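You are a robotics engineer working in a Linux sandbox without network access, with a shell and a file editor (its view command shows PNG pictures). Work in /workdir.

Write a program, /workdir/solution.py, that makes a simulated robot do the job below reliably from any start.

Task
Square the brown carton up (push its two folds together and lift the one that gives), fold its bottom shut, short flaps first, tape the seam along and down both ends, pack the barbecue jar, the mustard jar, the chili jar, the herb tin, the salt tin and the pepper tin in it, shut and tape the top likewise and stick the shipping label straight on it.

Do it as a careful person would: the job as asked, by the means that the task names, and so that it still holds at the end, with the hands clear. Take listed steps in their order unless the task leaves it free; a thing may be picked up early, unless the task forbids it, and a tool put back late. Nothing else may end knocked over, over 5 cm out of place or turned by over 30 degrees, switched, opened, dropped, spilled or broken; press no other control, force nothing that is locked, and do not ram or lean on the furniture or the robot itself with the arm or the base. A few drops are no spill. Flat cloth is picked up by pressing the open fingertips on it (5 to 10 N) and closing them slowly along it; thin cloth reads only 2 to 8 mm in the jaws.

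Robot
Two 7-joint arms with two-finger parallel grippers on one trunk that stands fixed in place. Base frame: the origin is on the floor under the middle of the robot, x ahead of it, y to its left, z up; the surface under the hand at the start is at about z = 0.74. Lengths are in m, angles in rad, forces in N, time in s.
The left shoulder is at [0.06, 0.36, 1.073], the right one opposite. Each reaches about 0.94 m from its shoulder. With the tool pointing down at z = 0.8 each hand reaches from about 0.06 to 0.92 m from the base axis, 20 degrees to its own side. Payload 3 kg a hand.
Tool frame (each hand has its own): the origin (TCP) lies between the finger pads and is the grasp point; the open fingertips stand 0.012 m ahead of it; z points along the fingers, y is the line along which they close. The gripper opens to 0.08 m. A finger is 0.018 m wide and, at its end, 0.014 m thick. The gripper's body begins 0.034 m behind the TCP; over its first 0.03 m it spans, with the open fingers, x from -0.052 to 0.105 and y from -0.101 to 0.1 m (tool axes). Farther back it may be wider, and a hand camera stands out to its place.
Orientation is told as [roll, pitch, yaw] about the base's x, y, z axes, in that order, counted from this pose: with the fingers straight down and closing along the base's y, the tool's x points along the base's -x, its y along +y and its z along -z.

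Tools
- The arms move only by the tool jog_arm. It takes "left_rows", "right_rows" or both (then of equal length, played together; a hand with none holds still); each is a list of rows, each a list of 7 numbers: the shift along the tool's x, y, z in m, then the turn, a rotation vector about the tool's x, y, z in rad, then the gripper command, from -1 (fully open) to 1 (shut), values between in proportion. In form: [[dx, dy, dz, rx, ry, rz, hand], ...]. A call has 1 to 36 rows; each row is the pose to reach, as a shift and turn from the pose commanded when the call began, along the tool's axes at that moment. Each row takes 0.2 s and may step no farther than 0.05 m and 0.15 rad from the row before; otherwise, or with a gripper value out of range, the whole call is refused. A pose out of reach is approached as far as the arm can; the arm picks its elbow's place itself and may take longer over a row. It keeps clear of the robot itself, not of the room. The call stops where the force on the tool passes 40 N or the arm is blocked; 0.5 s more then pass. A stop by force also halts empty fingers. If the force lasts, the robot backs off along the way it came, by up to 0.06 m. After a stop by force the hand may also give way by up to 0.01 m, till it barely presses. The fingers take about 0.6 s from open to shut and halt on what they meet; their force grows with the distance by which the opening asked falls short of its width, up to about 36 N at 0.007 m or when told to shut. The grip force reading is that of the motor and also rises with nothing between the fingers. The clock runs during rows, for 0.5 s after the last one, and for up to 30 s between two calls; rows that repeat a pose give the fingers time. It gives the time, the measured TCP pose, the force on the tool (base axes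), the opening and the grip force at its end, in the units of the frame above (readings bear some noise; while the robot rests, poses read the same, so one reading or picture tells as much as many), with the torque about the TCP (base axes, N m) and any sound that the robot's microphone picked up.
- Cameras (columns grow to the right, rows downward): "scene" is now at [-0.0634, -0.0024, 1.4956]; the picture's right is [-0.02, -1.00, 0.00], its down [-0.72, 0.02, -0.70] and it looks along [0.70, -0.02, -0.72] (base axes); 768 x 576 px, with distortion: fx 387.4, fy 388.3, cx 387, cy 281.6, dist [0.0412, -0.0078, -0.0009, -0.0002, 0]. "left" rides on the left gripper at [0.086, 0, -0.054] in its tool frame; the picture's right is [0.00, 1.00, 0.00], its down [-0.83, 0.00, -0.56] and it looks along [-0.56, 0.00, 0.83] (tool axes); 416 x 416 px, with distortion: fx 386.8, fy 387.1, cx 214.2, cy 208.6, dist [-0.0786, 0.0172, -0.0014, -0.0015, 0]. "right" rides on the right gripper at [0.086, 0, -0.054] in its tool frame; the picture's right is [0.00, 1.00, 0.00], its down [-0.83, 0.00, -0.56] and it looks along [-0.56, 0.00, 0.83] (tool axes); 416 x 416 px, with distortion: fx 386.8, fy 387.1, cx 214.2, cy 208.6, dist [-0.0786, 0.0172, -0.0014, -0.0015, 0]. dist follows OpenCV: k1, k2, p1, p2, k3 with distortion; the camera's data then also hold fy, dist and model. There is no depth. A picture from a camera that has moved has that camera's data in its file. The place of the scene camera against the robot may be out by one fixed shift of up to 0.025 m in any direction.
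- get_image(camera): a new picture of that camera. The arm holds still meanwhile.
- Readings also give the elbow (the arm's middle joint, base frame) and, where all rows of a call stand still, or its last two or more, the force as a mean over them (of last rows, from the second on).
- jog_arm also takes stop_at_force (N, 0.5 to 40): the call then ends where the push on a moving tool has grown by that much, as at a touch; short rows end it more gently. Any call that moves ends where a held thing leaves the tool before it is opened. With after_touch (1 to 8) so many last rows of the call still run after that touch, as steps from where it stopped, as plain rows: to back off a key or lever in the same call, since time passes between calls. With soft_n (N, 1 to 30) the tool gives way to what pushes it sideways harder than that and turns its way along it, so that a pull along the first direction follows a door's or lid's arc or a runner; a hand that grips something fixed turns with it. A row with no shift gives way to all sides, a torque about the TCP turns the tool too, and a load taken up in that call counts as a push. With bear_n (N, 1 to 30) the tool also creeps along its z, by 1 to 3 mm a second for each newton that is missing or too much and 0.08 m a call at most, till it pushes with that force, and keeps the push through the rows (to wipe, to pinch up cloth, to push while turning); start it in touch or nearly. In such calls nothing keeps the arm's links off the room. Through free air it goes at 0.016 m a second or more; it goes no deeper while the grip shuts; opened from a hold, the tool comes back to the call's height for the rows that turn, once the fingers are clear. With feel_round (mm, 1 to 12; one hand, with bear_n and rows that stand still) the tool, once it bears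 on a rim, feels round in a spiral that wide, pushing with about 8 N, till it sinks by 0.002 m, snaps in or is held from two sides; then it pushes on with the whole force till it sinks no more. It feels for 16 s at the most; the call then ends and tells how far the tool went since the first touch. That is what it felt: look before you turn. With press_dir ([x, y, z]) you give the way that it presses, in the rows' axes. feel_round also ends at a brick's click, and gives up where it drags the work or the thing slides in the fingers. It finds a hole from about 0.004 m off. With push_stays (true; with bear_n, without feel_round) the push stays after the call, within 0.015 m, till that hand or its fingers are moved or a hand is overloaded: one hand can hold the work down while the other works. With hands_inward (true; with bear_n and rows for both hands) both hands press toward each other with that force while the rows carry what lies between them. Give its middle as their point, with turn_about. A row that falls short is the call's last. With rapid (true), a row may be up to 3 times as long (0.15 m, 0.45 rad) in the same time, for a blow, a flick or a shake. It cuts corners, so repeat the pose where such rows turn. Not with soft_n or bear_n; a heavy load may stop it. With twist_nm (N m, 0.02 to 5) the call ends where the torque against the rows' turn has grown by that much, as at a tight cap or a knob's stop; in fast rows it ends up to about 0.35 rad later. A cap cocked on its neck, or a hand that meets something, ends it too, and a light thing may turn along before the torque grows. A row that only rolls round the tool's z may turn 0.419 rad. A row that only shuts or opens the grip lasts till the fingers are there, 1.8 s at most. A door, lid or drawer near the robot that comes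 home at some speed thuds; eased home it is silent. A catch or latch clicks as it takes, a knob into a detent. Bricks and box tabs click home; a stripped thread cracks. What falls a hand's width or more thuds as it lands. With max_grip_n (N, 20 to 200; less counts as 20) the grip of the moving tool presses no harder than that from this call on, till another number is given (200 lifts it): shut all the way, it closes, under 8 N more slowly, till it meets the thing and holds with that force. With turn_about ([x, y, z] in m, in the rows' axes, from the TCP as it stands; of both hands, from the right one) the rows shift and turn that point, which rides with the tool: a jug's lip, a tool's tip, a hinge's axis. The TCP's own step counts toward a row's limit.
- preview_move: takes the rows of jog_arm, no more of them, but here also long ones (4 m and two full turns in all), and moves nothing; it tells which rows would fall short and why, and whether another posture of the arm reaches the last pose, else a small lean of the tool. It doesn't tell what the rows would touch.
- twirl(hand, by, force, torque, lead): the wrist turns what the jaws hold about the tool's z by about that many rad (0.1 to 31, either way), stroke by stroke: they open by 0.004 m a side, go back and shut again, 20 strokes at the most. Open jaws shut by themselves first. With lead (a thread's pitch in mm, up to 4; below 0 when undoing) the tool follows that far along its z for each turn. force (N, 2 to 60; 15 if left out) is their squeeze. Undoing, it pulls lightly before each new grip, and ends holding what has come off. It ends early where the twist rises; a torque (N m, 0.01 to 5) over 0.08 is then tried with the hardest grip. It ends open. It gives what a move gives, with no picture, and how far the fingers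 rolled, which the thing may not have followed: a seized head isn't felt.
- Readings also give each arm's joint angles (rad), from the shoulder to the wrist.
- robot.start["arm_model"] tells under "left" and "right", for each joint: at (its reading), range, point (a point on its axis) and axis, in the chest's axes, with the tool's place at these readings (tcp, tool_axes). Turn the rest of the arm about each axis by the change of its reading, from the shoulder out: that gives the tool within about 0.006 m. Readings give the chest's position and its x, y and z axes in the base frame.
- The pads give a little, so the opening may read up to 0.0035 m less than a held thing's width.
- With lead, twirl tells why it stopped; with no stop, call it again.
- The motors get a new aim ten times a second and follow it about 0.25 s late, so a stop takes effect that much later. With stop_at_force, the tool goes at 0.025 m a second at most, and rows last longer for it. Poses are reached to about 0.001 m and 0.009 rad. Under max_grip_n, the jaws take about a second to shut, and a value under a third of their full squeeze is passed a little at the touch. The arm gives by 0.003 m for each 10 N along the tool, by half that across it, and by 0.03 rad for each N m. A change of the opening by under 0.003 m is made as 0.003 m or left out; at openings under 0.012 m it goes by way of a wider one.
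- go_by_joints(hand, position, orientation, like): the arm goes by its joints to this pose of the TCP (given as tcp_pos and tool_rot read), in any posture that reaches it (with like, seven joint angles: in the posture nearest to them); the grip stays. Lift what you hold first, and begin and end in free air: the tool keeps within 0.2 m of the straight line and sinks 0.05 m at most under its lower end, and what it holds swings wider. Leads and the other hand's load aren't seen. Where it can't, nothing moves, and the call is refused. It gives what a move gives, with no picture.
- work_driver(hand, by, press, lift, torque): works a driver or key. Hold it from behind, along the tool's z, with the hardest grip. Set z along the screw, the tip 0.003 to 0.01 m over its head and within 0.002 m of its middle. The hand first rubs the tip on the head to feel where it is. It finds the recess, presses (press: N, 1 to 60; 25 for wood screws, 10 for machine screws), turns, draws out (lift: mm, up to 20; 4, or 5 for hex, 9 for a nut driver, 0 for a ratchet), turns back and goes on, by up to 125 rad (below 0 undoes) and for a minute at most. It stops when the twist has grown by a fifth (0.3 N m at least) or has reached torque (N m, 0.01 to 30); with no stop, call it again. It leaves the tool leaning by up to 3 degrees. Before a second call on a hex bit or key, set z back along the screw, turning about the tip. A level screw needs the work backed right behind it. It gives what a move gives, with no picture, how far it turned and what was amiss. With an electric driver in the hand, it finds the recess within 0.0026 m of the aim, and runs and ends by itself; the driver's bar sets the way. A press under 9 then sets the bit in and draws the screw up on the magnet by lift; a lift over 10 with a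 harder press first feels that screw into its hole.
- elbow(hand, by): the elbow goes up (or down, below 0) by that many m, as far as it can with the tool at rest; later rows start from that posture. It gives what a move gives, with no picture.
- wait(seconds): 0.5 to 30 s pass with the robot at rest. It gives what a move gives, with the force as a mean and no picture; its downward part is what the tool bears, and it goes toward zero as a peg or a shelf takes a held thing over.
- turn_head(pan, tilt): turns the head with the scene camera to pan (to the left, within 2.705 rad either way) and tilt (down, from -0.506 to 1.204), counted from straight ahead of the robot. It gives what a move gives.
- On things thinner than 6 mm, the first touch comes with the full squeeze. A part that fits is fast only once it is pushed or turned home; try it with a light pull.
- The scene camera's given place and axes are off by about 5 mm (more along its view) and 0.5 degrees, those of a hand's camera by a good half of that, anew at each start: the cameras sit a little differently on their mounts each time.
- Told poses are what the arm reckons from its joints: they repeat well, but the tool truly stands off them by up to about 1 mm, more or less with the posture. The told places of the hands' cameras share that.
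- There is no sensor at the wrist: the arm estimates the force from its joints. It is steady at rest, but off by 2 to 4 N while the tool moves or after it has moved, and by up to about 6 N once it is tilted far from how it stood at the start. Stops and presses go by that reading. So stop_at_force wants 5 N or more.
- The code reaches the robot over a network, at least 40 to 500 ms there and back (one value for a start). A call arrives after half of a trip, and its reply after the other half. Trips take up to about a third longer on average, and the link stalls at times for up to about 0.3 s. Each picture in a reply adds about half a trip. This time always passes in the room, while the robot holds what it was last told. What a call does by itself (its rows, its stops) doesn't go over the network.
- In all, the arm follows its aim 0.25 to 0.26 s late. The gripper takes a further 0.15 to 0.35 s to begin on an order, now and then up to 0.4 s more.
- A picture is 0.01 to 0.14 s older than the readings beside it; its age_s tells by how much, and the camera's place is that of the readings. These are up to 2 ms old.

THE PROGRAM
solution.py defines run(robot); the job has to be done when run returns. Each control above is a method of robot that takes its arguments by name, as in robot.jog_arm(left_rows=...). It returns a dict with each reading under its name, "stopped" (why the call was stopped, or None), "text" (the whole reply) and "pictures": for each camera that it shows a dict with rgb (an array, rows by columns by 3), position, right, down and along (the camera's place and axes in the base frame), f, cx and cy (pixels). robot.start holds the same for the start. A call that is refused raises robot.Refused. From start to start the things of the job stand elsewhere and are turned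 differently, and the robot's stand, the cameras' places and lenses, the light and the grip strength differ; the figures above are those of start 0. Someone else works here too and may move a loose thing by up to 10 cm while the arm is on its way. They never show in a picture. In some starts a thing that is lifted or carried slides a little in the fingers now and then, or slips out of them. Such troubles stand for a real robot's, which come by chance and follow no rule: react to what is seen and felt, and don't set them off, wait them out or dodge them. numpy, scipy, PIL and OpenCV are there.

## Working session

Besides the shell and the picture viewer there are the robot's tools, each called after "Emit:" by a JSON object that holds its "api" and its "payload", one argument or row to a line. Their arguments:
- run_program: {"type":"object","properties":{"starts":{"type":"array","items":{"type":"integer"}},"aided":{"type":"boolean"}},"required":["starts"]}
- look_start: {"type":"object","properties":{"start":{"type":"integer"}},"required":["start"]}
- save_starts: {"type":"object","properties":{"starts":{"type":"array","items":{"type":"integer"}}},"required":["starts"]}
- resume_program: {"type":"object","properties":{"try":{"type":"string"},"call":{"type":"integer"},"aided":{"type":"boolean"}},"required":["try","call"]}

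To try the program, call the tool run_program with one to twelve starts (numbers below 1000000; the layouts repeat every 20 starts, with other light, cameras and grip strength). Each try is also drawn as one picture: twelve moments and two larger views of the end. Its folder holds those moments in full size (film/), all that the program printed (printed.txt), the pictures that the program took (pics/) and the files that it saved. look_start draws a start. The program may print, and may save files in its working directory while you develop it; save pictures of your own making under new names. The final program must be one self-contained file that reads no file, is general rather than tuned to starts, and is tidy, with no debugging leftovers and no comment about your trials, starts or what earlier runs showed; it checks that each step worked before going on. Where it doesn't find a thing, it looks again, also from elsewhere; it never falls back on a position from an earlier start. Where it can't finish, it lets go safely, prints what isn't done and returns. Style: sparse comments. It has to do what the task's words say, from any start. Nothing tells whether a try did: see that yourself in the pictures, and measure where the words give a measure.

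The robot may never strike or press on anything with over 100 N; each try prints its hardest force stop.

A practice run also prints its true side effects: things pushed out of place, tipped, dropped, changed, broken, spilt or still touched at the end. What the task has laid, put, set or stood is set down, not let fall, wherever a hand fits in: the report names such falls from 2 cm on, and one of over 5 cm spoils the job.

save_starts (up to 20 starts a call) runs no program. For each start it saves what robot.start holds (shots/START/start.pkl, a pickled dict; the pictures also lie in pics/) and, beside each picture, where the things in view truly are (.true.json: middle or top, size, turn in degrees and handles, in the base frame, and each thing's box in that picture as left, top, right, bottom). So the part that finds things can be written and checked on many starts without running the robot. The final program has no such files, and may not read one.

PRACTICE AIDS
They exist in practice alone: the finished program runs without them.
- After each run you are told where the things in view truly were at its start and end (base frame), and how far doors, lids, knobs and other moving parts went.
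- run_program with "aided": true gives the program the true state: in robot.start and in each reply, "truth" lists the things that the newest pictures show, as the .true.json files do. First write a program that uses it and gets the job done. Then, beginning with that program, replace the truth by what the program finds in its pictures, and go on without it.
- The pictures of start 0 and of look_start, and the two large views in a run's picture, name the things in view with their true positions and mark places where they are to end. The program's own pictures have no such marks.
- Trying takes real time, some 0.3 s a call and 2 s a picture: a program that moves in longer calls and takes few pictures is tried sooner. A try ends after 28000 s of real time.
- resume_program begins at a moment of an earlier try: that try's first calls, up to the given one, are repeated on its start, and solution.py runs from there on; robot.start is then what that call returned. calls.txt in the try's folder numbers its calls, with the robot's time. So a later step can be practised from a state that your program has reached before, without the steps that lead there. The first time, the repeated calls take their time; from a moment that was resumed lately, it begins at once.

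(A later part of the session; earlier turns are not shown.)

```bash
cd /workdir && cat src/20_poses.py src/28_view.py src/29_shapes.py
```

```text
def raised(pose, by):
    return (pose[0] + Z * by, *pose[1:])


def moved(pose, by):
    return (pose[0] + by, *pose[1:])


def fingers(tips, inward, lean, w=SHUT):
    """Fingers down, the camera outward, the hand leaning outward; tips is the middle of their ends."""
    R = axes(inward * sin(lean) - Z * cos(lean), -inward)
    return tips - R[:, 2] * TIP, R, w


def on_flap(hinge, inward, deg, r, lean, inside=False):
    """Shut fingers r from the hinge of a flap that is folded deg inward."""
    along, outer = Z * cos(deg) + inward * sin(deg), Z * sin(deg) - inward * cos(deg)
    R = fingers(hinge, inward, lean)[1]
    corner = PAD * abs(R[:, 0] @ outer)
    if inside:
        tips = hinge + r * along - outer * corner
    elif deg >= -lean:
        tips = hinge + r * along + outer * (CARD + corner)
    else:  # the flap's edge rides on the fingers' side
        tips = hinge + FLAP * along + outer * CARD + R[:, 0] * PAD + R[:, 2] * (FLAP - r)
    return fingers(tips, inward, lean)


def hinges(box, kind):
    """Hinge and inward direction of the left hand's flap and of the right hand's."""
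    if kind == "long":
        return [(box.at(0, s * HALF_W, -CARD), -s * box.side) for s in (1, -1)]
    return [(box.at(s * HALF_L, 0, -0.0072), -s * box.d) for s in (1, -1)]


def flap_arc(hinge, keys, inside=False):
    return [on_flap(*hinge, *k, inside) for k in [keys[0]] + blend(keys, (6, 0.01, 6))]


def closing(hinge, start, end):
    """A long flap's arc; the push is far from the hinge where it acts sideways."""
    return [on_flap(*hinge, deg, np.interp(deg, (-62, -10, 40), (0.068, 0.076, 0.056)), np.interp(deg, (-10, 40), (15, 42)))
            for deg in np.linspace(start, end, 2 + int(abs(end - start) / 6))]


def holding(box, deg):
    """The left hand, rolled to lay a finger on the near short flap and the end of its body on the far one.

    The finger follows the flap's arc by closing. Nearer to the hinge it bears harder, which keeps the empty carton from sliding."""
    r, far = (0.053, 0.062) if box.top == UPTURNED else (0.072, 0.07)
    s, z = r * sin(deg) - HALF_L - CARD / 2, r * cos(deg) - 0.0045
    span = far - s
    roll = math.degrees(math.asin(0.048 / span))
    half = span * cos(roll) - 0.099
    R = fingers(box.at(), -box.side, 10)[1] @ turn(X, roll)
    return box.at(s, 0.049, z) - R @ (PAD, -half, TIP), R, 2 * half


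def squaring(flat, deg, press=0.0, firm=1.0):
    """Both hands while the flat carton's walls stand at deg: the left one backs the fold that stays down."""
    u = -flat.side
    wall, out = u * cos(deg) + Z * sin(deg), u * sin(deg) - Z * cos(deg)
    squeeze = firm * np.interp(deg, [2, 6, 12, 25, 40, 80], [0.015, 0.015, 0.008, 0.004, 0.002, 0.0])
    fold = flat.at(0, FOLD - np.interp(deg, [2, 70], [0, 0.11]), CARD)

    lean = np.interp(deg, [42, 72], [0, 27])
    p, R, _ = fingers(fold + Z * (0.017 * sin(lean)), u, lean)
    p = p + R[:, 0] * PAD
    overlap = max((p + R @ corner - fold) @ out + CARD for corner in (vec(-PAD, 0, TIP), vec(-0.052, 0, -0.045)))
    left = p + u * (squeeze - (overlap / sin(deg) if deg > 50 else CARD * sin(deg))), R, 0.05

    lean = np.interp(deg, [20, 95], [8.6, 49])
    off = CARD * max(sin(lean), sin(deg - lean)) + 0.007 * max(0, sin(deg - lean - 90))
    p, R, _ = fingers(fold + u * (2 * HALF_L - squeeze) + wall * (2 * HALF_W - press), -u, -lean)
    return left, (p + R[:, 0] * (PAD + off) + R[:, 2] * np.interp(deg, [2, 20], [0.0045, 0.006]), R, 0.05)


def pinching(middle, across, half, roll, tilt, w):
    """Level hands with their fingertips on opposite walls, wrists raised; across points from left to right."""
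    poses = []
    for z in (across, -across):
        R = turn(across, roll) @ axes(z, Z) @ turn(Y, -tilt * cos(roll))
        poses.append((middle - z * (half + PAD * abs(sin(tilt * cos(roll)))) - R[:, 2] * TIP, R, w))
    return poses


def gun_pose(box, s, z, rise):
    """The gun with its roller at (s, z) over the seam and its handle rise degrees above the way back."""
    R = axes(box.side, Z * sin(rise) - box.d * cos(rise))
    return box.at(s, -GUN_SAG, z) - R @ ROLLER, R @ turn(Y, -GUN_LEAN), SHUT


def on_gun(gun, z, lean=GUN_LEAN):
    return gun.at(z=z), down(gun.heading) @ turn(Y, -lean)


def slot(name):
    """Jars stand in a row on the left, tins on the right; the middle ones come last."""
    k = list(ITEMS).index(name)
    return (-0.077, 0.077, 0.0)[k % 3], (0.044, -0.030)[k // 3]


def packing_lean(name):
    """Over the left row the hand leans so that its camera clears the flap."""
    return -20 if slot(name)[1] > 0 else 0


def packing(box, name, depth):
    """The hand sets an item down; at the ends it rolls inward to clear the wall, and the item rights itself."""
    s, l = slot(name)
    roll = np.sign(s) * (12 if "jar" in name else 15)
    up = Z * cos(roll) - box.d * sin(roll)
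    foot = box.at(s, l, (0.0072 if s else CARD) - box.top) + Z * 0.025 * abs(sin(roll))
    return foot + up * (ITEMS[name] - depth), axes(-up, box.side) @ turn(Y, -packing_lean(name))


def label_pose(p, heading, pitch, w):
    ahead = vec(cos(heading), sin(heading), 0)
    return p, axes(ahead * cos(pitch) - Z * sin(pitch), np.cross(Z, ahead)), w


# Log of red and of blue over green, with the table as white: under glare, in full; the tolerance; the brightness.
COLOURS = {"white": ((0.0, 0.03), (0.03, -0.04), 0.08, (0.5, 9)),
           "paper": ((0.0, 0.01), (-0.09, 0.08), 0.11, (0.62, 9)),
           "dark": ((0.02, 0.0), (-0.06, 0.1), 0.1, (0, 0.52)),
           "card": ((0.16, -0.23), (0.27, -0.42), 0.075, (0.05, 1.15)),
           "tape": ((0.33, -0.5), (0.44, -0.85), 0.09, (0.2, 1.2)),
           "barbecue jar": ((0.2, 0.02), (0.6, -0.11), 0.11, (0.1, 0.66)),
           "mustard jar": ((0.2, -0.95), (0.26, -2.2), 0.13, (0.4, 9)),
           "chili jar": ((0.75, -0.03), (1.35, -0.35), 0.18, (0.35, 9)),
           "herb tin": ((-0.22, -0.13), (-0.68, -0.5), 0.14, (0.15, 1.1)),
           "salt tin": ((-0.2, 0.3), (-0.55, 0.65), 0.15, (0.25, 9))}
COLOURS["pepper tin"], COLOURS["red"] = COLOURS["dark"], COLOURS["chili jar"]


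def lattice(*spans):
    return np.stack(np.meshgrid(*spans, indexing="ij"), -1).reshape(-1, len(spans)).astype(float)


def about(middle, reach, step):
    return middle + np.arange(-round(reach / step), round(reach / step) + 1) * step


def ring(s, l, z, r, degrees=range(0, 360, 15)):
    return np.array([(s + r * cos(a), l + r * sin(a), z) for a in degrees])


def whiteness(rgb):
    """The colour of the table, which is the brightest wide thing in view."""
    pixels = np.asarray(rgb, float).reshape(-1, 3)
    pixels = pixels[pixels[:, 2] >= np.percentile(pixels[:, 2], 75)]
    unclipped = pixels[pixels.max(axis=1) < 250]
    tint = np.median(unclipped if len(unclipped) > 500 else pixels, axis=0)
    return tint * np.median(pixels[:, 2]) / tint[2]


class View:
    """One picture without its distortion; hidden holds the corners of convex things that block the sight."""

    def __init__(self, picture, white, shift, hidden=()):
        self.focal, self.centre = vec(picture["f"], picture["fy"]), vec(picture["cx"], picture["cy"])
        self.axes = np.array([picture[k] for k in ("right", "down", "along")], float)
        self.origin = np.array(picture["position"], float) + shift @ self.axes
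        K = np.vstack([np.c_[np.diag(self.focal), self.centre], Z])
        rgb = np.asarray(picture["rgb"], np.float32)
        full = cv2.undistort(np.dstack([rgb, np.ones_like(rgb[..., 0])]), K, np.array(picture["dist"], float))
        self.rgb = cv2.GaussianBlur(full[..., :3], (0, 0), 0.8) / white.astype(np.float32) + 0.01
        self.tint = np.log(self.rgb[..., [0, 2]] / self.rgb[..., 1:2])
        self.seen = cv2.erode((full[..., 3] > 0.99) * (1 - self.cover(hidden)), np.ones((5, 5)), borderValue=0)
        self.layers, self.on_hand = {}, len(hidden) > 0

    def project(self, points):
        q = (points - self.origin) @ self.axes.T
        return q[..., :2] / np.maximum(q[..., 2:], 0.02) * self.focal + self.centre

    def cover(self, parts):
        mask = np.zeros(self.rgb.shape[:2], np.uint8)
        for part in parts:
            cv2.fillConvexPoly(mask, cv2.convexHull(self.project(part).round().astype(np.int32)), 1)
        return mask

    def layer(self, colours):
        """How well each pixel has one of the colours, from 0 to 1."""
        if colours not in self.layers:
            light, likes = self.rgb.max(axis=2), []
            for name in colours.split(", "):
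                a, b, tolerance, (low, high) = COLOURS[name]
                line, off = np.subtract(b, a), self.tint - a
                off = np.linalg.norm(off - np.clip(off @ line / (line @ line), 0, 1)[..., None] * line, axis=2)
                lit = np.clip(np.minimum(light - low, high - light) / 0.1 + 0.5, 0, 1) if low else np.clip((high - light) / 0.1 + 0.5, 0, 1)
                likes.append(lit / (1 + (off / np.hypot(tolerance, 0.01 / light)) ** 6))
            self.layers[colours] = np.max(likes, axis=0).astype(np.float32)
        return self.layers[colours]

    def pick(self, image, pixels):
        u, v = pixels.round().astype(int).T
        return image[np.clip(v, 0, image.shape[0] - 1), np.clip(u, 0, image.shape[1] - 1)].T

    def read(self, colours, points):
        """The layer at points in space; NaN where they are out of sight."""
        pixels = self.project(points)
        return np.where(self.pick(self.seen, pixels), self.pick(self.layer(colours), pixels), np.nan)

    def outline(self, parts):
        """Points on the rim of what the parts cover, as weights of their corners, and the rim's outward normals."""
        corners, first, mixes, normals = self.project(np.vstack(parts)), 0, [], []
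        for part in parts:
            hull = first + cv2.convexHull(corners[first:first + len(part)].astype(np.float32), returnPoints=False).ravel()
            first += len(part)
            for i, j in zip(hull, np.roll(hull, -1)):
                du, dv = corners[j] - corners[i]
                length = math.hypot(du, dv)
                n = math.ceil(min(length, 900) / 5) if length > 0.7 else 0
                mix = np.zeros((n, len(corners)))
                mix[:, j] = (np.arange(n) + 0.5) / max(n, 1)
                mix[:, i] = 1 - mix[:, j]
                mixes.append(mix)
                normals += [(dv / length, -du / length) for _ in range(n)]
        mix, normals = np.vstack(mixes), np.array(normals).reshape(-1, 2)
        beside = mix @ corners + 2.5 * normals
        keep = self.pick(self.cover(parts) * self.seen, beside) == 0
        return mix[keep], normals[keep]

    def edges(self, colours, pixels, normals, reach):
        """How far along each normal the colour ends, and how clearly."""
        if not len(pixels):
            return np.zeros((2, 0))
        steps = np.arange(-reach - 4, reach + 5)
        u, v = (pixels[:, None] + steps[:, None] * normals[:, None]).astype(np.float32).transpose(2, 0, 1)
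        like, seen, rgb = (cv2.remap(image, u, v, cv2.INTER_LINEAR) for image in (self.layer(colours), self.seen, self.rgb))
        drop = np.maximum(like[:, :-8] + like[:, 2:-6] - like[:, 6:-2] - like[:, 8:], 0) / 2 * seen[:, 8:] * seen[:, :-8]
        slope = np.linalg.norm(rgb[:, 2:] - rgb[:, :-2], axis=2)[:, 2:-2]
        k = np.argmax(drop * np.sqrt(slope[:, 1:-1]) / (1 + (steps[4:-4] / reach) ** 2), axis=1)
        rows = np.arange(len(k))
        a, b, c = (slope[rows, k + i] for i in range(3))
        return k - reach + np.clip((c - a) / np.maximum(2 * (2 * b - a - c), 1e-3), -1, 1), drop[rows, k]


def fit(views, colours, shape, start, spread, reaches=(24, 12, 6, 3)):
    """Changes the numbers of a shape till its outline lies on the colour's edges; also gives the share that does.

    Two cameras disagree a little, so they may see it shifted opposite ways."""
    q = start = np.r_[start, 0.0, 0.0]
    spread = np.r_[spread, [0.003 if len(views) > 1 else 1e-6] * 2]
    for reach in np.repeat(reaches, 2):
        parts, trials = shape(*q[:-2]), np.vstack([q, q + np.diag(spread * 0.01)])
        corners = np.array([np.vstack(shape(*trial[:-2])) for trial in trials])
        rows = []
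        for view, way in zip(views, (1, -1)):
            mix, normals = view.outline(parts)
            pixels = mix @ view.project(corners + way * trials[:, None, -2:] @ [X, Y])
            rates = ((pixels[1:] - pixels[0]) * normals).sum(axis=2).T / 0.01
            rows.append(np.column_stack([*view.edges(colours, pixels[0], normals, reach), view.pick(view.seen, pixels[0]), rates]))
        rows = np.vstack(rows)
        (gaps, clear, seen), rates, step = rows.T[:3], rows[:, 3:], np.zeros(len(q))
        for scale in (reach, reach / 2, reach / 4):
            weight = (seen * clear ** 2 / (1 + ((gaps - rates @ step) / scale) ** 2) ** 2 / scale ** 2)[:, None] * rates
            step = np.linalg.solve(weight.T @ rates + np.eye(len(q)), weight.T @ gaps + (start - q) / spread)
        q = q + step * spread
    return q[:-2], seen @ ((clear > 0.3) & (abs(gaps - rates @ step) < 2)) / max(seen.sum(), 0.4 * len(seen), 10)


def filling(views, colours, parts):
    """By how many pixels the colours outweigh all others within the parts."""
    return sum(np.sum((2 * view.layer(colours) - 1) * view.seen * view.cover(parts)) for view in views)


def placed(spots, points):
    """The points of a thing for each of its spots (x, y, heading)."""
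    (a, b, z), (c, s) = points.T, (f(np.radians(spots[:, 2:])) for f in (np.cos, np.sin))
    return np.stack([spots[:, :1] + a * c - b * s, spots[:, 1:2] + a * s + b * c, TABLE + z + 0 * c], -1)


def locate(marks, spots):
    """The best of the spots for marks of (view, colours, wanted or not, points), and its score up to 1."""
    scores = []
    for view, colours, wanted, points in marks:
        like = view.read(colours, placed(spots, points))
        scores.append(np.nan_to_num(like if wanted else 1 - like, nan=0.3).mean(axis=1))
    score = np.prod(scores, axis=0) ** (2 / len(marks))
    best = (score >= score.max() * 0.97) & (np.linalg.norm(spots[:, :2] - spots[score.argmax(), :2], axis=1) < 0.03)
    return Place(*spots[best].mean(axis=0)), float(score.max())


def fit_at(views, colours, shape, place, rest, spread, reaches=(24, 12, 6, 3)):
    return fit(views, colours, shape, (*place.key(), *rest), (0.03, 0.03, 8, *spread), reaches)


def search(views, colours, shape, guess, rest=(), spread=(), reach=0.14, turns=30, margin=0.01):
    """Fits a shape of (x, y, heading, *rest) at the guess or, failing that, anywhere within reach of it."""
    near = fit_at(views, colours, shape, guess, rest, spread)
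    if near[1] > 0.75:
        return near
    marks, parts = [], shape(*guess.key(), *rest)
    for view in views:
        mix, normals = view.outline(parts)
        some = slice(None, None, len(mix) // 40 + 1)
        for wanted, by in ((True, -margin), (False, margin)):
            points = mix[some] @ np.vstack(parts) + normals[some] @ view.axes[:2] * by
            marks.append((view, colours, wanted, np.column_stack([*guess.local(points), points[:, 2] - TABLE])))
    spots = lattice(about(guess.x, reach, margin), about(guess.y, reach, margin), about(guess.heading, turns, 10))
    far = fit_at(views, colours, shape, locate(marks, spots)[0], rest, spread, (12, 6, 3))
    return near if near[1] >= far[1] else far


PAD_OUTLINE = np.array([(x, y, 9.6) for x, y in ((8.2, 30), (8.2, -0.5), (0.2, -0.6), (-4, -0.5), (-7.6, 0.3), (-14, 2.8),
                                                  (-29, 9.1), (-29, 40))]) / 1000  # as the hand's camera sees it
FINGER = lattice((-0.012, 0.012), (-0.001, 0.03), (-0.03, 0.013))
TABLE_DEPTH, TABLE_HALF = 0.7, 0.7


def both(half):
    return -half, half


def flat_shape(x, y, heading):
    return [Place(x, y, heading).world(lattice(both(0.1362), both(FOLD - 0.002), (0.001, 0.0115)))]


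def walls(*along):
    """Corners of the four walls, which meet at their inner faces."""
    return np.vstack([lattice(both(HALF_L + a), both(HALF_W + CARD - a), along) for a in (0, CARD)])


def tube_shape(x, y, heading, lean):
    l, z, s = walls(*both(0.1362)).T
    return [Place(x, y, heading).world(np.c_[s, l + z * sin(lean), z + HALF_W + CARD])]


def box_shape(top, x, y, heading, skew, *flaps):
    """The flaps are the left and the right long one, then the far and the near short one."""
    parts = [walls(-top, -0.003)]
    long, short = (HALF_W, 0.002, HALF_L - 0.0025), (HALF_L, 0.0062, HALF_W - 0.0025)
    for inward, (off, below, half), deg in zip((-Y, Y, -X, X), (long, long, short, short), flaps):
        frame = [Z * cos(deg) + inward * sin(deg), Z * sin(deg) - inward * cos(deg), np.cross(Z, inward)]
        parts.append(lattice((0, 0.0857), both(CARD / 2), both(half)) @ frame - inward * (off + CARD / 2) - Z * below)
    return [Place(x, y, heading, top).world(part + part[:, 1:2] * X * sin(skew)) for part in parts]


def gun_shape(roll, x, y, heading):
    """The handle and the roll's hub, most of which is hidden on the gun's other side; on its edge, the handle and the roll."""
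    if roll == 90:
        handle = lattice((-0.117, 0.01), both(0.016), (0, 0.021))
        parts = (np.vstack([ring(0.064, 0.057, side, 0.054)[:, [0, 2, 1]] for side in both(0.024)]),
                 handle + (handle[:, :1] + 0.117) * Z * 0.17)
    elif roll == 180:
        parts = ring(0.0677, -0.026, 0.054, 0.0352, range(205, 336, 13)), lattice((-0.117, -0.004), both(0.0104), (0.008, 0.038))
    else:
        parts = ring(0.0677, 0.026, 0.058, 0.0352), lattice((-0.117, 0.01), both(0.0104), (0.014, 0.046))
    return [Place(x, y, heading).world(part) for part in parts]


def handle_shape(x, y, heading):
    return [Place(x, y, heading).world(lattice(both(0.06), both(0.012), (0.012, 0.04)))]


def label_shape(z, x, y, heading):
    return [Place(x, y, heading).world(lattice(both(LABEL_L / 2), both(LABEL_W / 2), [z]))]


def table_shape(x, y, heading):
    return [Place(x, y, heading).world(lattice((0, TABLE_DEPTH), both(TABLE_HALF), (-0.025, 0)))]


def finger_shape(p, R, w, outline):
    return [p + (outline + Y * w / 2) * (1, s, 1) @ R.T for s in (1, -1)]
```

```bash
cd /workdir && cat src/30_eyes.py src/35_tape.py src/90_run.py
```

```text
class Eyes:
    """Finds things in views; each finder gives None for a thing that it doesn't see."""

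    def __init__(self, bot):
        self.bot = bot
        self.white, self.shifts = {}, {camera: [] for camera in ("scene", *HANDS)}

    def look(self, *cameras):
        return [self.view(camera) for camera in cameras]

    def view(self, camera, gauge=None):
        """The camera's true place is gauged on the outline of something known: a hand's on its open fingertips."""
        bot, hidden = self.bot, []
        picture = bot.call("get_image", camera=camera)["pictures"][camera]
        white, shifts = self.white.setdefault(camera, whiteness(picture["rgb"])), self.shifts[camera]
        if camera in HANDS:
            pose = bot.pos(camera), bot.rot(camera), bot.width(camera)
            hidden = finger_shape(*pose, FINGER)
            if pose[2] > 0.074 and len(shifts) < 9:
                gauge = "dark", finger_shape(*pose, PAD_OUTLINE), (0.004, 0.004, 0.006)
        if gauge:
            colours, parts, spread = gauge
            raw = View(picture, white, np.zeros(3))
            shift, share = fit([raw], colours, lambda *by: [part - by @ raw.axes for part in parts], (0, 0, 0), spread)
            if share > 0.3 and norm(shift / spread) < 4:
                shifts.append((share, *shift))
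        best = sorted(shifts)[len(shifts) // 2:] or [(0, 0, 0, 0)]
        return View(picture, white, np.median(best, axis=0)[1:], hidden)

    def gauged_scene(self, flat):
        return self.view("scene", ("card", flat_shape(*flat.key()), (0.012, 0.012, 0.012)))

    def table(self, views, guess):
        q, share = search(views, "white", table_shape, guess, reach=0.2, turns=20, margin=0.02)
        return Place(*q) if share > 0.25 else None

    def flat(self, views, guess):
        q, share = search(views, "card", flat_shape, guess, reach=0.3, turns=40, margin=0.02)
        return Place(*q) if share > 0.5 else None

    def tube(self, views, guess):
        q, share = search(views, "card", tube_shape, guess, [0], [8])
        return Place(*q[:3]) if share > 0.45 and abs(q[3]) < 15 else None

    def box(self, views, guess):
        """Where the outline doesn't fit the flaps that are expected, other angles are tried for each."""
        def fitted(how, place, flaps):
            return how(views, "card, tape", partial(box_shape, guess.top), place, (0, *flaps), (2, *(15 if a < 88 else 1 for a in flaps)))

        def filled(q):
            return filling(views, "card, tape", box_shape(guess.top, *q))

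        q, share = fitted(partial(search, turns=60), guess, guess.flaps)
        for k, deg in lattice(range(4), (-60, 0, 45, 90)) if share < 0.75 else ():
            other = fitted(fit_at, Place(*q[:3]), np.where(np.arange(4) == k, deg, q[4:]))
            if other[1] > share + 0.03 and filled(other[0]) > filled(q):
                q, share = other
        return Place(*q[:3], guess.top, q[4:]) if share > 0.55 else None

    def gun(self, views, guess, reach=0.16):
        q, share = search(views, "red", partial(gun_shape, 0), guess, reach=reach, turns=90)
        return Place(*q) if share > 0.55 else None

    def dropped_gun(self, views, guess):
        """By its handle; the head is then tried at both ends of that, on each side and on edge."""
        handle, found = Place(*search(views, "red", handle_shape, guess, reach=0.3, turns=90)[0]), []
        for end, (roll, colours) in product((0, 180), ((0, "red"), (90, "red, tape, card"), (180, "red"))):
            start = Place(*handle.at(0.057 * cos(end))[:2], handle.heading + end)
            q, share = fit_at(views, colours, partial(gun_shape, roll), start, (), (), (12, 6, 3))
            if share > 0.55:
                found.append((filling(views, colours, gun_shape(roll, *q)), Place(*q, roll=roll)))
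        return max(found, key=lambda f: f[0])[1] if found else None

    def label(self, views, guess, z=FEEDER, reach=0.16):
        q, share = search(views, "paper", partial(label_shape, z), guess, reach=reach, turns=50, margin=0.008)
        return Place(*q) if share > 0.5 else None

    def leaflet(self, views, guess):
        """By the pattern of its nine drawings; gives the middle of its lower edge."""
        drawings = np.vstack([lattice((0.156, 0.055, -0.05), (0.226, 0.139)), (-0.154, 0.228), (0.107, 0.05), (-0.1, 0.05)])
        paper = np.vstack([lattice((0.205, 0.106, 0.002, -0.102, -0.2), (0.226,)), lattice((0.205, -0.115, -0.155, -0.195), (0.139,)),
                           lattice((0.18, 0.03, -0.025, -0.18), (0.03, 0.07)), lattice((0.16, 0.055), (0.093, 0.183))])
        drawings = (drawings[:, None] + lattice(both(0.014), both(0.01))).reshape(-1, 2)
        l, up = np.vstack([drawings, paper, paper]).T
        bright = np.arange(len(l)) >= len(drawings)
        spots = lattice(about(guess.x, 0.2, 0.008), about(guess.y, 0.3, 0.008), about(guess.heading, 24, 4))
        view = views[0]
        blue = view.pick(view.rgb[..., 2], view.project(placed(spots, np.c_[up * sin(30), l, up * cos(30)])))
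        match = (blue[:, bright].mean(axis=1) - blue[:, ~bright].mean(axis=1)) * bright.std() / (blue.std(axis=1) + 0.01)
        return Place(*spots[match.argmax()]) if match.max() > 0.75 else None

    def item(self, views, name, spots, base=0.0):
        """By its lid, at one of the spots; the lid's far rim tells it from the body, which has the same colour."""
        view, z = views[0], base + ITEMS[name]
        away = np.degrees(np.arctan2(*(spots - view.origin[:2]).T[::-1]))
        lid = np.vstack([ring(0, 0, z, 0.019, range(0, 360, 30)), ring(0, 0, z, 0.008, range(0, 360, 90))])
        place, score = locate([(view, name, True, lid), (view, name, False, ring(0, 0, z, 0.032, range(-105, 106, 15)))], np.c_[spots, away])
        q, share = fit([view], name, lambda x, y: [ring(x, y, TABLE + z, 0.0247)], (place.x, place.y), (0.005, 0.005), (6, 3))
        return Place(*q) if score > 0.55 and share > 0.3 else None

    def taped(self, view, box, line):
        """The share of a line along the seam where the colour differs from that of the card on both sides."""
        pixels = view.project(box.world(line + vec(-0.048, 0.048, -0.015, -0.007, 0.007, 0.015)[:, None, None] * Y))
        colour = np.dstack([*view.pick(view.tint, pixels), 0.2 * np.log(view.pick(view.rgb[..., 1], pixels))])
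        differs = np.linalg.norm(colour[2:, None] - colour[:2], axis=3).min(axis=1) > 0.08
        return np.mean((differs * view.pick(view.seen, pixels[2:])).sum(axis=0) >= 2)


class TapeRun:
    """One strip: up the far wall, back along the seam and down the near wall.

    A key is (s, z, rise, force, facing): the roller's place, the handle's rise, the push and the degrees by
    which the pressed face's normal is turned from up. The faces are placed by the force that they give."""

    END = HALF_L + CARD
    TAIL = 0.046

    def __init__(self, bot, box):
        self.bot, self.box = bot, box
        self.proud = {90: 0.0, 0: 0.0, -90: 0.0}
        self.key = self.free = self.width = None

    def normal(self, facing):
        return Z * cos(facing) + self.box.d * sin(facing)

    def give(self, rise, facing):
        lever = np.cross(gun_pose(self.box, 0, 0, rise)[0] - self.box.at(), self.normal(facing))
        return 0.0004 + 0.0004 * abs(sin(facing)) + 0.03 * norm(lever) ** 2

    def pose(self, s, z, rise, force, facing):
        s += np.interp(s, [-0.1, 0.1], [-self.proud[-90], self.proud[90]])
        return moved(gun_pose(self.box, s, z + self.proud[0], rise), -self.normal(facing) * force * self.give(rise, facing))

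    def roll(self, *keys):
        self.bot.play({"right": [self.pose(*k) for k in blend([self.key, *keys], (0.008, 0.006, 3, 2, 23))]})
        self.key = keys[-1]

    def felt(self):
        return (self.bot.force("right") - self.free) @ self.normal(self.key[4])

    def pried(self):
        return self.bot.width("right") - self.width

    def push(self, more):
        _, _, rise, _, facing = self.key
        self.proud[facing] -= np.clip(more * self.give(rise, facing), -0.005, 0.005)
        self.roll(self.key)

    def settle(self, slack=1.8):
        """To the key's force, or to less where the handle pries the grip open."""
        eased = False
        for _ in range(7):
            lack = (self.key[3] if self.pried() < 0.0003 else 6) - self.felt()
            if abs(lack) < slack or (lack > 0 and self.pried() > 0.0015):
                return
            if eased and lack > 0:  # friction makes the reading jump when the arm turns back
                return self.push(0.5 * lack)
            self.push(0.8 * lack)
            eased = lack < 0
        raise Trouble("the roller doesn't find the carton")

    def catch(self):
        """Pushes harder till the tape is heard to take."""
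        for _ in range(9):
            if self.bot.heard("rip") or self.pried() > 0.0005 or self.felt() > 8:
                return
            self.push(1.2)
        raise Trouble("the roller doesn't find the carton")

    def start(self):
        bot, wall = self.bot, self.END + ROLLER_R
        self.key = (wall + 0.012, -self.TAIL, 88, 0, 90)
        bot.travel(right=self.pose(wall + 0.012, 0.03, 85, 0, 90))
        bot.settle("right", 0.0, 1)  # turns the shoulder out of the handle's way
        bot.go(right=self.pose(*self.key), step=0.02)
        self.free, self.width, bot.sounds = bot.force("right"), bot.width("right"), ""
        self.roll((wall, -self.TAIL, 90, 5, 90))
        self.catch()
        if self.pried() < 0.0003 and self.felt() < 7:
            self.push(1.2)
        self.roll((wall, -0.018, 90, 5, 90))
        self.catch()
        self.roll((wall, -0.002, 90, 5, 90), (wall - 0.01, ROLLER_R + 0.002, 88, 0, 45), (self.END - 0.009, ROLLER_R + 0.002, 84, 0, 0))
        self.free = np.r_[self.free[:2], min(self.free[2], bot.force("right")[2])]
        self.roll((self.END - 0.009, ROLLER_R, 84, 8, 0))
        self.settle()
        self.roll((self.END - 0.03, ROLLER_R, 80, 8, 0))
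        self.settle()
        if not bot.heard("rip"):
            raise Trouble("the tape doesn't take")

    def along(self):
        for s, rise in ((0.085, 58), (0.02, 48), (-0.05, 44), (0.015 - self.END, 42)):
            self.roll((s, ROLLER_R, rise, 8, 0))
            self.settle()

    def finish(self):
        """The roller comes off the edge before it presses again; it would wedge on it otherwise."""
        bot, wall = self.bot, -self.END - ROLLER_R
        self.roll((-self.END, ROLLER_R, 38, 8, 0), (wall - 0.003, 0.002, 30, 0, -45), (wall - 0.006, -0.012, 25, 0, -90))
        self.free = bot.force("right")
        for z, force in ((-0.012, 6), (-0.03, 6.5), (-self.TAIL, 6.5)):
            self.roll((wall, z, 23, force, -90))
            self.settle()
        bot.heard("snap")
        for rise in (46, 52, 57, 62):
            self.roll((wall, -self.TAIL, rise, 5, -90))
            if bot.heard("snap"):
                break


def run(robot):
    job = Job(robot)
    steps = job.steps()
    for k, (name, step) in enumerate(steps):
        if not job.attempt(name, step):
            print("Not done: " + ", ".join(name for name, _ in steps[k:]))
            return
```

```bash
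cd /workdir && sed -n 1,400p src/40_job.py
```

```text
class Job:
    """Every step looks first and can be taken up again after a trouble."""

    GRASP_DEPTH = 0.005
    HOVER = TABLE + 0.22

    def __init__(self, robot):
        self.bot = Bot(robot)
        self.eyes = Eyes(self.bot)
        self.shoulder = {h: arm.point[1, :2] for h, arm in self.bot.arm.items()}
        self.items, self.packed = {}, []
        self.table = self.leaflet = self.flat = self.site = self.box = self.gun = self.gun_home = self.label = None
        self.held, self.has_label, self.gun_astray = None, False, False

    def steps(self):
        return [("find the things", self.find_things),
                ("clear the work place", self.clear_site),
                ("square the carton up", self.square),
                ("stand the carton on its head", self.stand_up),
                ("turn the carton to the work place", self.line_up),
                ("fold the bottom shut", self.shut),
                ("tape the bottom", self.tape),
                ("put the tape gun back", self.tidy_gun),
                ("turn the carton upright", self.flip),
                ("open the top flaps", self.open_top),
                *(("pack the " + name, partial(self.pack, name)) for name in ITEMS),
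                ("fold the top shut", self.shut),
                ("tape the top", self.tape),
                ("put the tape gun back again", self.tidy_gun),
                ("stick the label on", self.stick_label),
                ("take the hands away", self.park)]

    def tried(self, name, action):
        try:
            action()
            return True
        except (Trouble, self.bot.robot.Refused) as trouble:
            print("%s: %s" % (name, trouble))
            return False

    def attempt(self, name, step):
        for _ in range(4):
            if self.tried(name, step):
                return True
            if not any(self.tried("let go", self.let_go) for _ in range(3)):
                break
        return False

    def let_go(self):
        """Puts down what the hands hold and lifts them clear."""
        bot = self.bot
        bot.sync(*HANDS)
        if self.held and bot.width("left") > 0.04:
            p, R = self.held
            bot.rise(p[2] + 0.18, ["left"])
            bot.travel((p + Z * 0.18, R))
            self.set_down(p, R)
        self.held = None
        carried = self.gun_home and bot.w["right"] == SHUT
        armed = carried and bot.width("right") > 0.014 and not self.gun_astray
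        if carried and not armed:
            self.gun = Place(*bot.p["right"][:2], self.gun.heading)
        self.gun_astray = self.gun_home and not armed
        hands = ["left"] if armed else HANDS
        bot.grip(**{h: min(bot.width(h) + 0.02, OPEN) for h in (["left"] if self.has_label else hands)}, max_grip_n=200)
        bot.shift(**{h: (Z - bot.R[h][:, 2]) * 0.03 for h in hands}, step=0.02, may_stop=True)
        bot.rise(TABLE + 0.3, hands)
        if armed:
            self.lift_gun()
            self.park(["left"])
            self.return_gun()

    # Finding things

    def park(self, hands=HANDS):
        self.bot.rise(1.06, hands)
        self.bot.travel(**{h: (vec(0.3, 0, 1.13) + OUTWARD[h] * 0.5, down()) for h in hands})

    def seek(self, what, guess, stand, cameras, see, close=0.04):
        """Looks from a stand over the thing till it is where it was expected; else from higher up, then with the head."""
        for _ in range(4):
            stand(guess)
            found = see(self.eyes.look(*cameras), guess)
            if found and found.gap(guess) < close:
                return found
            if not found:
                self.bot.shift(**{h: Z * 0.12 for h in cameras}, may_stop=True)
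                found = see(self.eyes.look(*cameras), guess)
            if not found:
                self.park(cameras)
                found = see(self.eyes.look("scene"), guess)
            guess = found or guess
        raise Trouble("can't find " + what)

    def survey(self, what, see):
        """With the head, turned another way each time that it sees nothing."""
        for pan, tilt in ((0, 0.85), (0.3, 0.95), (-0.3, 0.95)):
            self.bot.call("turn_head", pan=pan, tilt=tilt)
            found = see(self.eyes.look("scene"))
            if found:
                return found
        raise Trouble("can't find " + what)

    def find_things(self):
        eyes = self.eyes
        self.park()
        self.flat = self.survey("the carton", lambda views: eyes.flat(views, Place(0.52, 0)))
        self.find_flat()
        self.park()
        views = [eyes.gauged_scene(self.flat)]

        def find(what, see):
            return see(views) or self.survey(what, see)

        table = self.table = find("the table", lambda v: eyes.table(v, Place(self.flat.x - 0.2, self.flat.y - 0.05)))
        self.gun = find("the tape gun", lambda v: eyes.gun(v, Place(*table.at(0.25, -0.3)[:2]), 0.3))
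        self.leaflet = find("the leaflet", lambda v: eyes.leaflet(v, Place(*table.at(0.5)[:2])))
        self.label = find("the label", lambda v: eyes.label(v, Place(*self.gun.at(0.03, -0.19)[:2]), reach=0.2))
        self.items = {name: find("the " + name, lambda v: eyes.item(v, name, self.item_spots())).xy for name in ITEMS}

        x = float(np.clip(min(max(table.x + 0.16, 0.52), self.leaflet.x - 0.225), 0.46, 0.57))
        y = float(np.clip(self.flat.y, np.interp(x, [0.46, 0.51, 0.54, 0.57], [0.0, -0.05, -0.06, -0.03]), 0.02))
        self.site = Place(x, y, np.interp(x, [0.46, 0.5, 0.57], [35, 34.5, 23 - 50 * y]))  # where both arms reach every side

    def find_flat(self):
        def stand(flat):
            self.bot.rise(1.0)
            self.bot.travel(*((vec(flat.x - 0.15, flat.y + s * 0.14, 1.07), down(), OPEN) for s in (1, -1)))

        self.flat = self.seek("the flat carton", self.flat, stand, HANDS, self.eyes.flat, 0.06)

    def stand_over(self, box, lateral=0.165, up=0.216):
        if box.heading > 60:
            box, up = Place(box.x, box.y, 0, box.top), up + 0.06
        self.bot.rise(box.at(z=up - 0.1)[2])
        self.bot.travel(*((box.at(0, s * lateral, up), axes(-Z, s * box.side), OPEN) for s in (1, -1)))

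    def stand_beside(self, box, hand="right"):
        out = box.side * OUTWARD[hand][1]
        self.bot.rise(box.at(z=0.1)[2], [hand])
        self.bot.travel(**{hand: (box.at(z=0.2) + out * 0.27, axes(-Z * cos(12) - out * sin(12), out), OPEN)})

    def find_tube(self):
        self.box = self.seek("the squared carton", self.box, partial(self.stand_over, lateral=0.2, up=0.36), HANDS, self.eyes.tube)

    def find_box(self, flaps=None, hand=None):
        box = Place(*self.box.key(), self.box.top, self.box.flaps if flaps is None else flaps)
        stand, cameras = (partial(self.stand_beside, hand=hand), [hand]) if hand else (self.stand_over, HANDS)
        self.box = self.seek("the carton", box, stand, cameras, self.eyes.box)

    def find_gun(self):
        def stand(gun):
            self.bot.rise(self.HOVER, ["right"])
            self.bot.travel(right=(gun.at(-0.02, 0, 0.25), down(gun.heading), 0.06))

        self.gun = self.seek("the tape gun", self.gun, stand, ["right"], self.eyes.gun)

    def find_dropped_gun(self):
        def stand(gun):
            self.bot.rise(TABLE + 0.36, ["right"])
            self.bot.travel(right=(vec(max(gun.x - 0.17, 0.34), gun.y, TABLE + 0.36), down(), 0.06))

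        self.gun = self.seek("the tape gun", self.gun, stand, ["right"], self.eyes.dropped_gun)

    def find_label(self):
        def stand(label):
            self.bot.rise(self.HOVER, ["right"])
            self.bot.travel(right=(label.at(-0.04, 0, FEEDER + 0.18), down(label.heading), 0.06))

        self.label = self.seek("the label", self.label, stand, ["right"], self.eyes.label)

    def item_spots(self):
        spots = self.table.world(lattice(np.arange(0, TABLE_DEPTH, 0.005), np.arange(-0.3, TABLE_HALF, 0.005), [0]))[:, :2]
        return spots[self.gun.local(spots)[1] > 0.1]

    def find_item(self, name, leans):
        """Also notes where its neighbours are."""
        spots = self.item_spots()

        def see(views, _):
            for other in set(self.items) - {name, *self.packed}:
                found = self.eyes.item(views, other, spots[np.linalg.norm(spots - self.items[other], axis=1) < 0.13])
                if found and views[0].on_hand:
                    self.items[other] = found.xy
            return self.eyes.item(views, name, spots)

        self.items[name] = self.seek("the " + name, Place(*self.items[name]), lambda place: self.hover(name, place.xy, leans),
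                                     ["left"], see).xy

    # Jars and tins

    def drag_path(self):
        """The flat carton goes clear of the gun first, then straight and level with the work place."""
        y = max(self.flat.y, self.gun.at(0.071, 0.03)[1] + 0.054 + FOLD + 0.07)
        keys = [self.flat.key(), (self.flat.x, y, self.flat.heading), (self.site.x, y, 0)]
        return [self.flat] + [Place(*k) for k in blend(keys, (0.012, 0.012, 3))]

    def in_the_way(self, p, spare=0.0):
        """Whether an item at p (or at each of them) would be hit by the carton or by a hand that works on it."""
        s, l = self.site.local(p)
        hit = (np.hypot(s, l) < 0.275 + spare) | ((abs(s) < 0.08 + spare) & (abs(l) < 0.35 + spare))
        if self.box is None:
            for flat in self.drag_path():
                s, l = flat.local(p)
                hit |= np.hypot(np.maximum(abs(s) - 0.134, 0), np.maximum(abs(l) - FOLD, 0)) < 0.042 + spare
            hit |= (abs(s) < 0.14 + spare) & (abs(l) < FOLD + 0.10 + spare)
            hit |= (abs(s) < 0.06 + spare) & (abs(l) < FOLD + 0.175 + spare)
        return hit

    def others(self, name):
        return np.array([p for n, p in self.items.items() if n != name and n not in self.packed]).reshape(-1, 2)

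    def free_spot(self, name):
        spots = self.table.world(lattice(np.arange(0.06, TABLE_DEPTH - 0.1, 0.01), np.arange(0, TABLE_HALF - 0.06, 0.01), [0]))[:, :2]
        reach = np.linalg.norm(spots - self.shoulder["left"], axis=1)
        s, l = self.leaflet.local(spots)
        spots = spots[(reach > 0.35) & (reach < 0.74) & ((s < -0.07) | (l > 0.29)) & ~self.in_the_way(spots, 0.012)]
        room = np.linalg.norm(spots[:, None] - self.others(name), axis=2).min(axis=1, initial=1.0)
        if not (room > 0.08).any():
            raise Trouble("no room to set the %s aside" % name)
        cost = np.linalg.norm(spots - self.items[name], axis=1) + 5 * np.maximum(0.1 - room, 0) + (room <= 0.08)
        return spots[np.argmin(cost)]

    def grasp_point(self, name, p):
        return np.r_[p, TABLE + ITEMS[name] - self.GRASP_DEPTH]

    def room(self, points, carton=(0.2, 0.165), name=None):
        """How far the points keep from the things on the table, but for the named one; carton holds its half sizes."""
        z = points[..., 2] - TABLE
        s, l = self.leaflet.local(points)
        gaps = [np.maximum(0.577 * z - s, abs(l) - 0.21) - 0.012]
        s, l = self.label.local(points)
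        gaps.append(np.max([abs(s - 0.026) - 0.06, abs(l) - 0.06, z - FEEDER], axis=0))
        if self.box:
            s, l = self.box.local(points)
            gaps.append(np.maximum(abs(s) - carton[0], abs(l) - carton[1]))
        for other in set(self.items) - {name, *self.packed}:
            aside = np.linalg.norm(points[..., :2] - self.items[other], axis=-1) - 0.026
            gaps.append(np.hypot(np.maximum(aside, 0), np.maximum(z - ITEMS[other], 0)))
        return np.min(gaps)

    def grasp(self, name, p, leans, like=-50):
        """How much room the hand lacks at an item at p, and the yaw and lean at which it lacks least."""
        shoulder = self.shoulder["left"]

        def lack(yaw, lean):
            R = down(yaw) @ turn(Y, -lean)
            reach = norm(p - 0.21 * R[:2, 2] - shoulder)
            room = self.room(self.grasp_point(name, p) + HAND_POINTS @ R.T, name=name)
            return max(0.008 - room, 0) + max(0.325 - reach, reach - 0.78, 0)

        options = [(lack(yaw, lean), yaw, lean) for yaw in bearing(p - shoulder) + np.arange(-170, 81, 10) for lean in leans]
        return min(options, key=lambda o: 2e4 * o[0] + abs(o[1] - like) + 5 * abs(o[2]))

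    def hover(self, name, p, leans):
        _, yaw, lean = self.grasp(name, p, leans)
        self.bot.rise(self.HOVER, ["left"])
        self.bot.travel((np.r_[p, self.HOVER], down(yaw) @ turn(Y, -lean), 0.076))
        return yaw, lean

    def pick(self, name, leans):
        bot = self.bot
        yaw, lean = self.hover(name, self.items[name], leans)
        p = self.grasp_point(name, self.items[name])
        bot.go(p + Z * 0.04)
        if not self.eyes.item(self.eyes.look("left"), name, lattice(about(p[0], 0.008, 0.002), about(p[1], 0.008, 0.002))):
            raise Trouble("the %s has moved" % name)
        bot.go(p, stop_at_force=10)
        bot.grip(SHUT)
        if not 0.043 < bot.width("left") < 0.056:
            raise Trouble("missed the " + name)
        self.held = p, bot.R["left"]
        return yaw, lean

    def set_down(self, p, R):
        """Lowers what the left hand holds till it stands, and lets go."""
        bot = self.bot
        bot.go((p + Z * 0.018, R), step=0.03)
        bot.go(p - Z * 0.003, step=0.003, stop_at_force=6, may_stop=True)
        bot.grip(max(bot.width("left"), 0.049) + 0.009)
        self.held = None
        bot.go([bot.p["left"] + Z * 0.02 - R[:, 1] * R[2, 1] * 0.02, np.r_[p[:2] - R[:2, 2] * 0.03, self.HOVER]])

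    def set_aside(self, name):
        leans = range(-25, 26, 5)
        self.find_item(name, leans)
        spot = self.free_spot(name)
        yaw, lean = self.pick(name, leans)
        start = self.bot.p["left"]
        R = down(self.grasp(name, spot, [lean], yaw)[1]) @ turn(Y, -lean)
        way = start[:2] + np.linspace(0, 1, 30)[:, None] * (spot - start[:2])
        crowded = np.linalg.norm(way[:, None] - self.others(name), axis=2).min(initial=1.0) < 0.1
        lift = Z * (0.09 if crowded else 0.025)
        end = np.r_[spot, start[2]]
        self.bot.go([start + lift] * 2 + [(end + lift, R)] * 2, step=0.03)
        self.items[name] = spot
        self.set_down(end, R)

    def awkward(self, name):
        return self.grasp(name, self.items[name], [packing_lean(name)])[0] > 0.004

    def clear_site(self):
        for name in sorted(self.items, key=lambda n: -self.items[n][1]):
            if self.in_the_way(self.items[name]) or self.awkward(name):
                self.set_aside(name)

    def is_packed(self, name):
        """Whether the left hand's camera sees it standing in the carton."""
        inside = self.box.world(lattice(about(0, 0.099, 0.003), about(0, 0.063, 0.003), [0]))[:, :2]
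        return self.eyes.item(self.eyes.look("left"), name, inside, 0.006) is not None

    def pack(self, name):
        bot, leans = self.bot, [packing_lean(name)]
        self.stand_beside(self.box)
        self.find_item(name, leans)
        if self.awkward(name):
            self.set_aside(name)
            self.find_item(name, leans)
        self.pick(name, leans)
        self.find_box(hand="right")
        p, R = packing(self.box, name, self.GRASP_DEPTH)
        high = TABLE + 0.17 + ITEMS[name]
        bot.rise(high, ["left"])
        bot.travel((np.r_[p[:2], high], R))
        self.set_down(p, R)
        if not self.is_packed(name):
            raise Trouble("it doesn't stand in the carton")
        self.packed.append(name)

    # The carton

    def drag(self):
        bot, path = self.bot, self.drag_path()
        if path[0].gap(path[-1]) < 0.01 and abs(path[0].heading) < 4:
            return
        left, right = ([(flat.at(0, s * 0.11, z + 0.009), axes(-Z, s * flat.side), 0.03) for flat in path]
                       for s, z in ((1, 0.0107), (-1, 0.0137)))
        bot.travel(raised(left[0], 0.16), raised(right[0], 0.16))
        bot.go(raised(left[0], 0.012), raised(right[0], 0.012))
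        bot.go([left[0]] * 2 + left, [right[0]] * 2 + right, step=0.006)
        self.flat = path[-1]
        self.find_flat()
        if self.flat.gap(path[-1]) > 0.025 or abs(self.flat.heading) > 8:
            raise Trouble("the carton didn't come along")

    def square(self):
        bot, self.box = self.bot, None
        self.find_flat()
        self.drag()
        flat = self.flat

        def sweep(degrees, press):
            bot.play({"right": [squaring(flat, deg, press)[1] for deg in degrees]})

        left, right = squaring(flat, 2, firm=0.7)
        outside = moved(left, flat.side * 0.022), moved(right, -flat.side * 0.022)
        bot.travel(*(raised(pose, 0.16) for pose in outside))
        bot.go(*(raised(pose, 0.02) for pose in outside))
        bot.go(*outside, step=0.01)
        bot.go(left, right, step=0.003)
        squeeze = (bot.force("left") - bot.force("right")) @ flat.side / 2
        if squeeze < 12:
            raise Trouble("the hands didn't meet the carton's folds")
        firm = min(0.7 + (32 - squeeze) / 40, 1.2)
        rising = [squaring(flat, deg, firm=firm) for deg in np.r_[2, 2, 2, 3.5:14:1.5, 16:107:3]]
        bot.play(dict(zip(HANDS, zip(*rising))))
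        bot.go(right=squaring(flat, 107, 0.005)[1], step=0.002)
        p = bot.p["left"]
        bot.go([p + flat.side * 0.03 + Z * 0.02, p + flat.side * 0.07 + Z * 0.1,
                (p + flat.side * 0.22 + Z * 0.24, down(-45))])
        sweep(np.r_[110:134:3], 0.005)
        bot.wait(28)  # the creases need time to take the bend
        sweep(np.r_[131:99:-3], 0.001)
        sweep(np.r_[98:87:-3], -0.004)
        p = bot.p["right"]
        bot.go(right=[p - flat.side * 0.05 + Z * 0.03, p - flat.side * 0.08 + Z * 0.1], step=0.015)
        self.box = Place(*flat.at(0, FOLD - 0.11 - HALF_L)[:2], flat.heading)
        self.find_tube()

    def move_box(self, start, end, headings, half, rolls=(0, 0), height=None, w=0.07):
        """Pinches the carton at start and leaves it with the pinch at end; it is rolled at that height or, with none, slid."""
        bot, tilt = self.bot, 12
        wide, tight = half + 0.022, half - 0.007

        def key(k, gap, up=0.0, z=None):
            p = (start, end)[k]
            return (*p[:2], p[2] + up if z is None else TABLE + z, headings[k], gap, rolls[k])

        def carry(step, *keys):
            rows = [pinching(k[:3], -Place(0, 0, k[3]).side, k[4], k[5], tilt, w) for k in blend(keys, (step, step, step, 3, 0.004, 6))]
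            bot.play(dict(zip(HANDS, zip(*rows))))

        beside = pinching(start, -Place(0, 0, headings[0]).side, wide, rolls[0], tilt, w)
        bot.travel(*(raised(pose, 0.2) for pose in beside))
        bot.elbows_up()
        bot.go(*beside)
        carry(0.02, key(0, wide), key(0, tight))
        if height:
```

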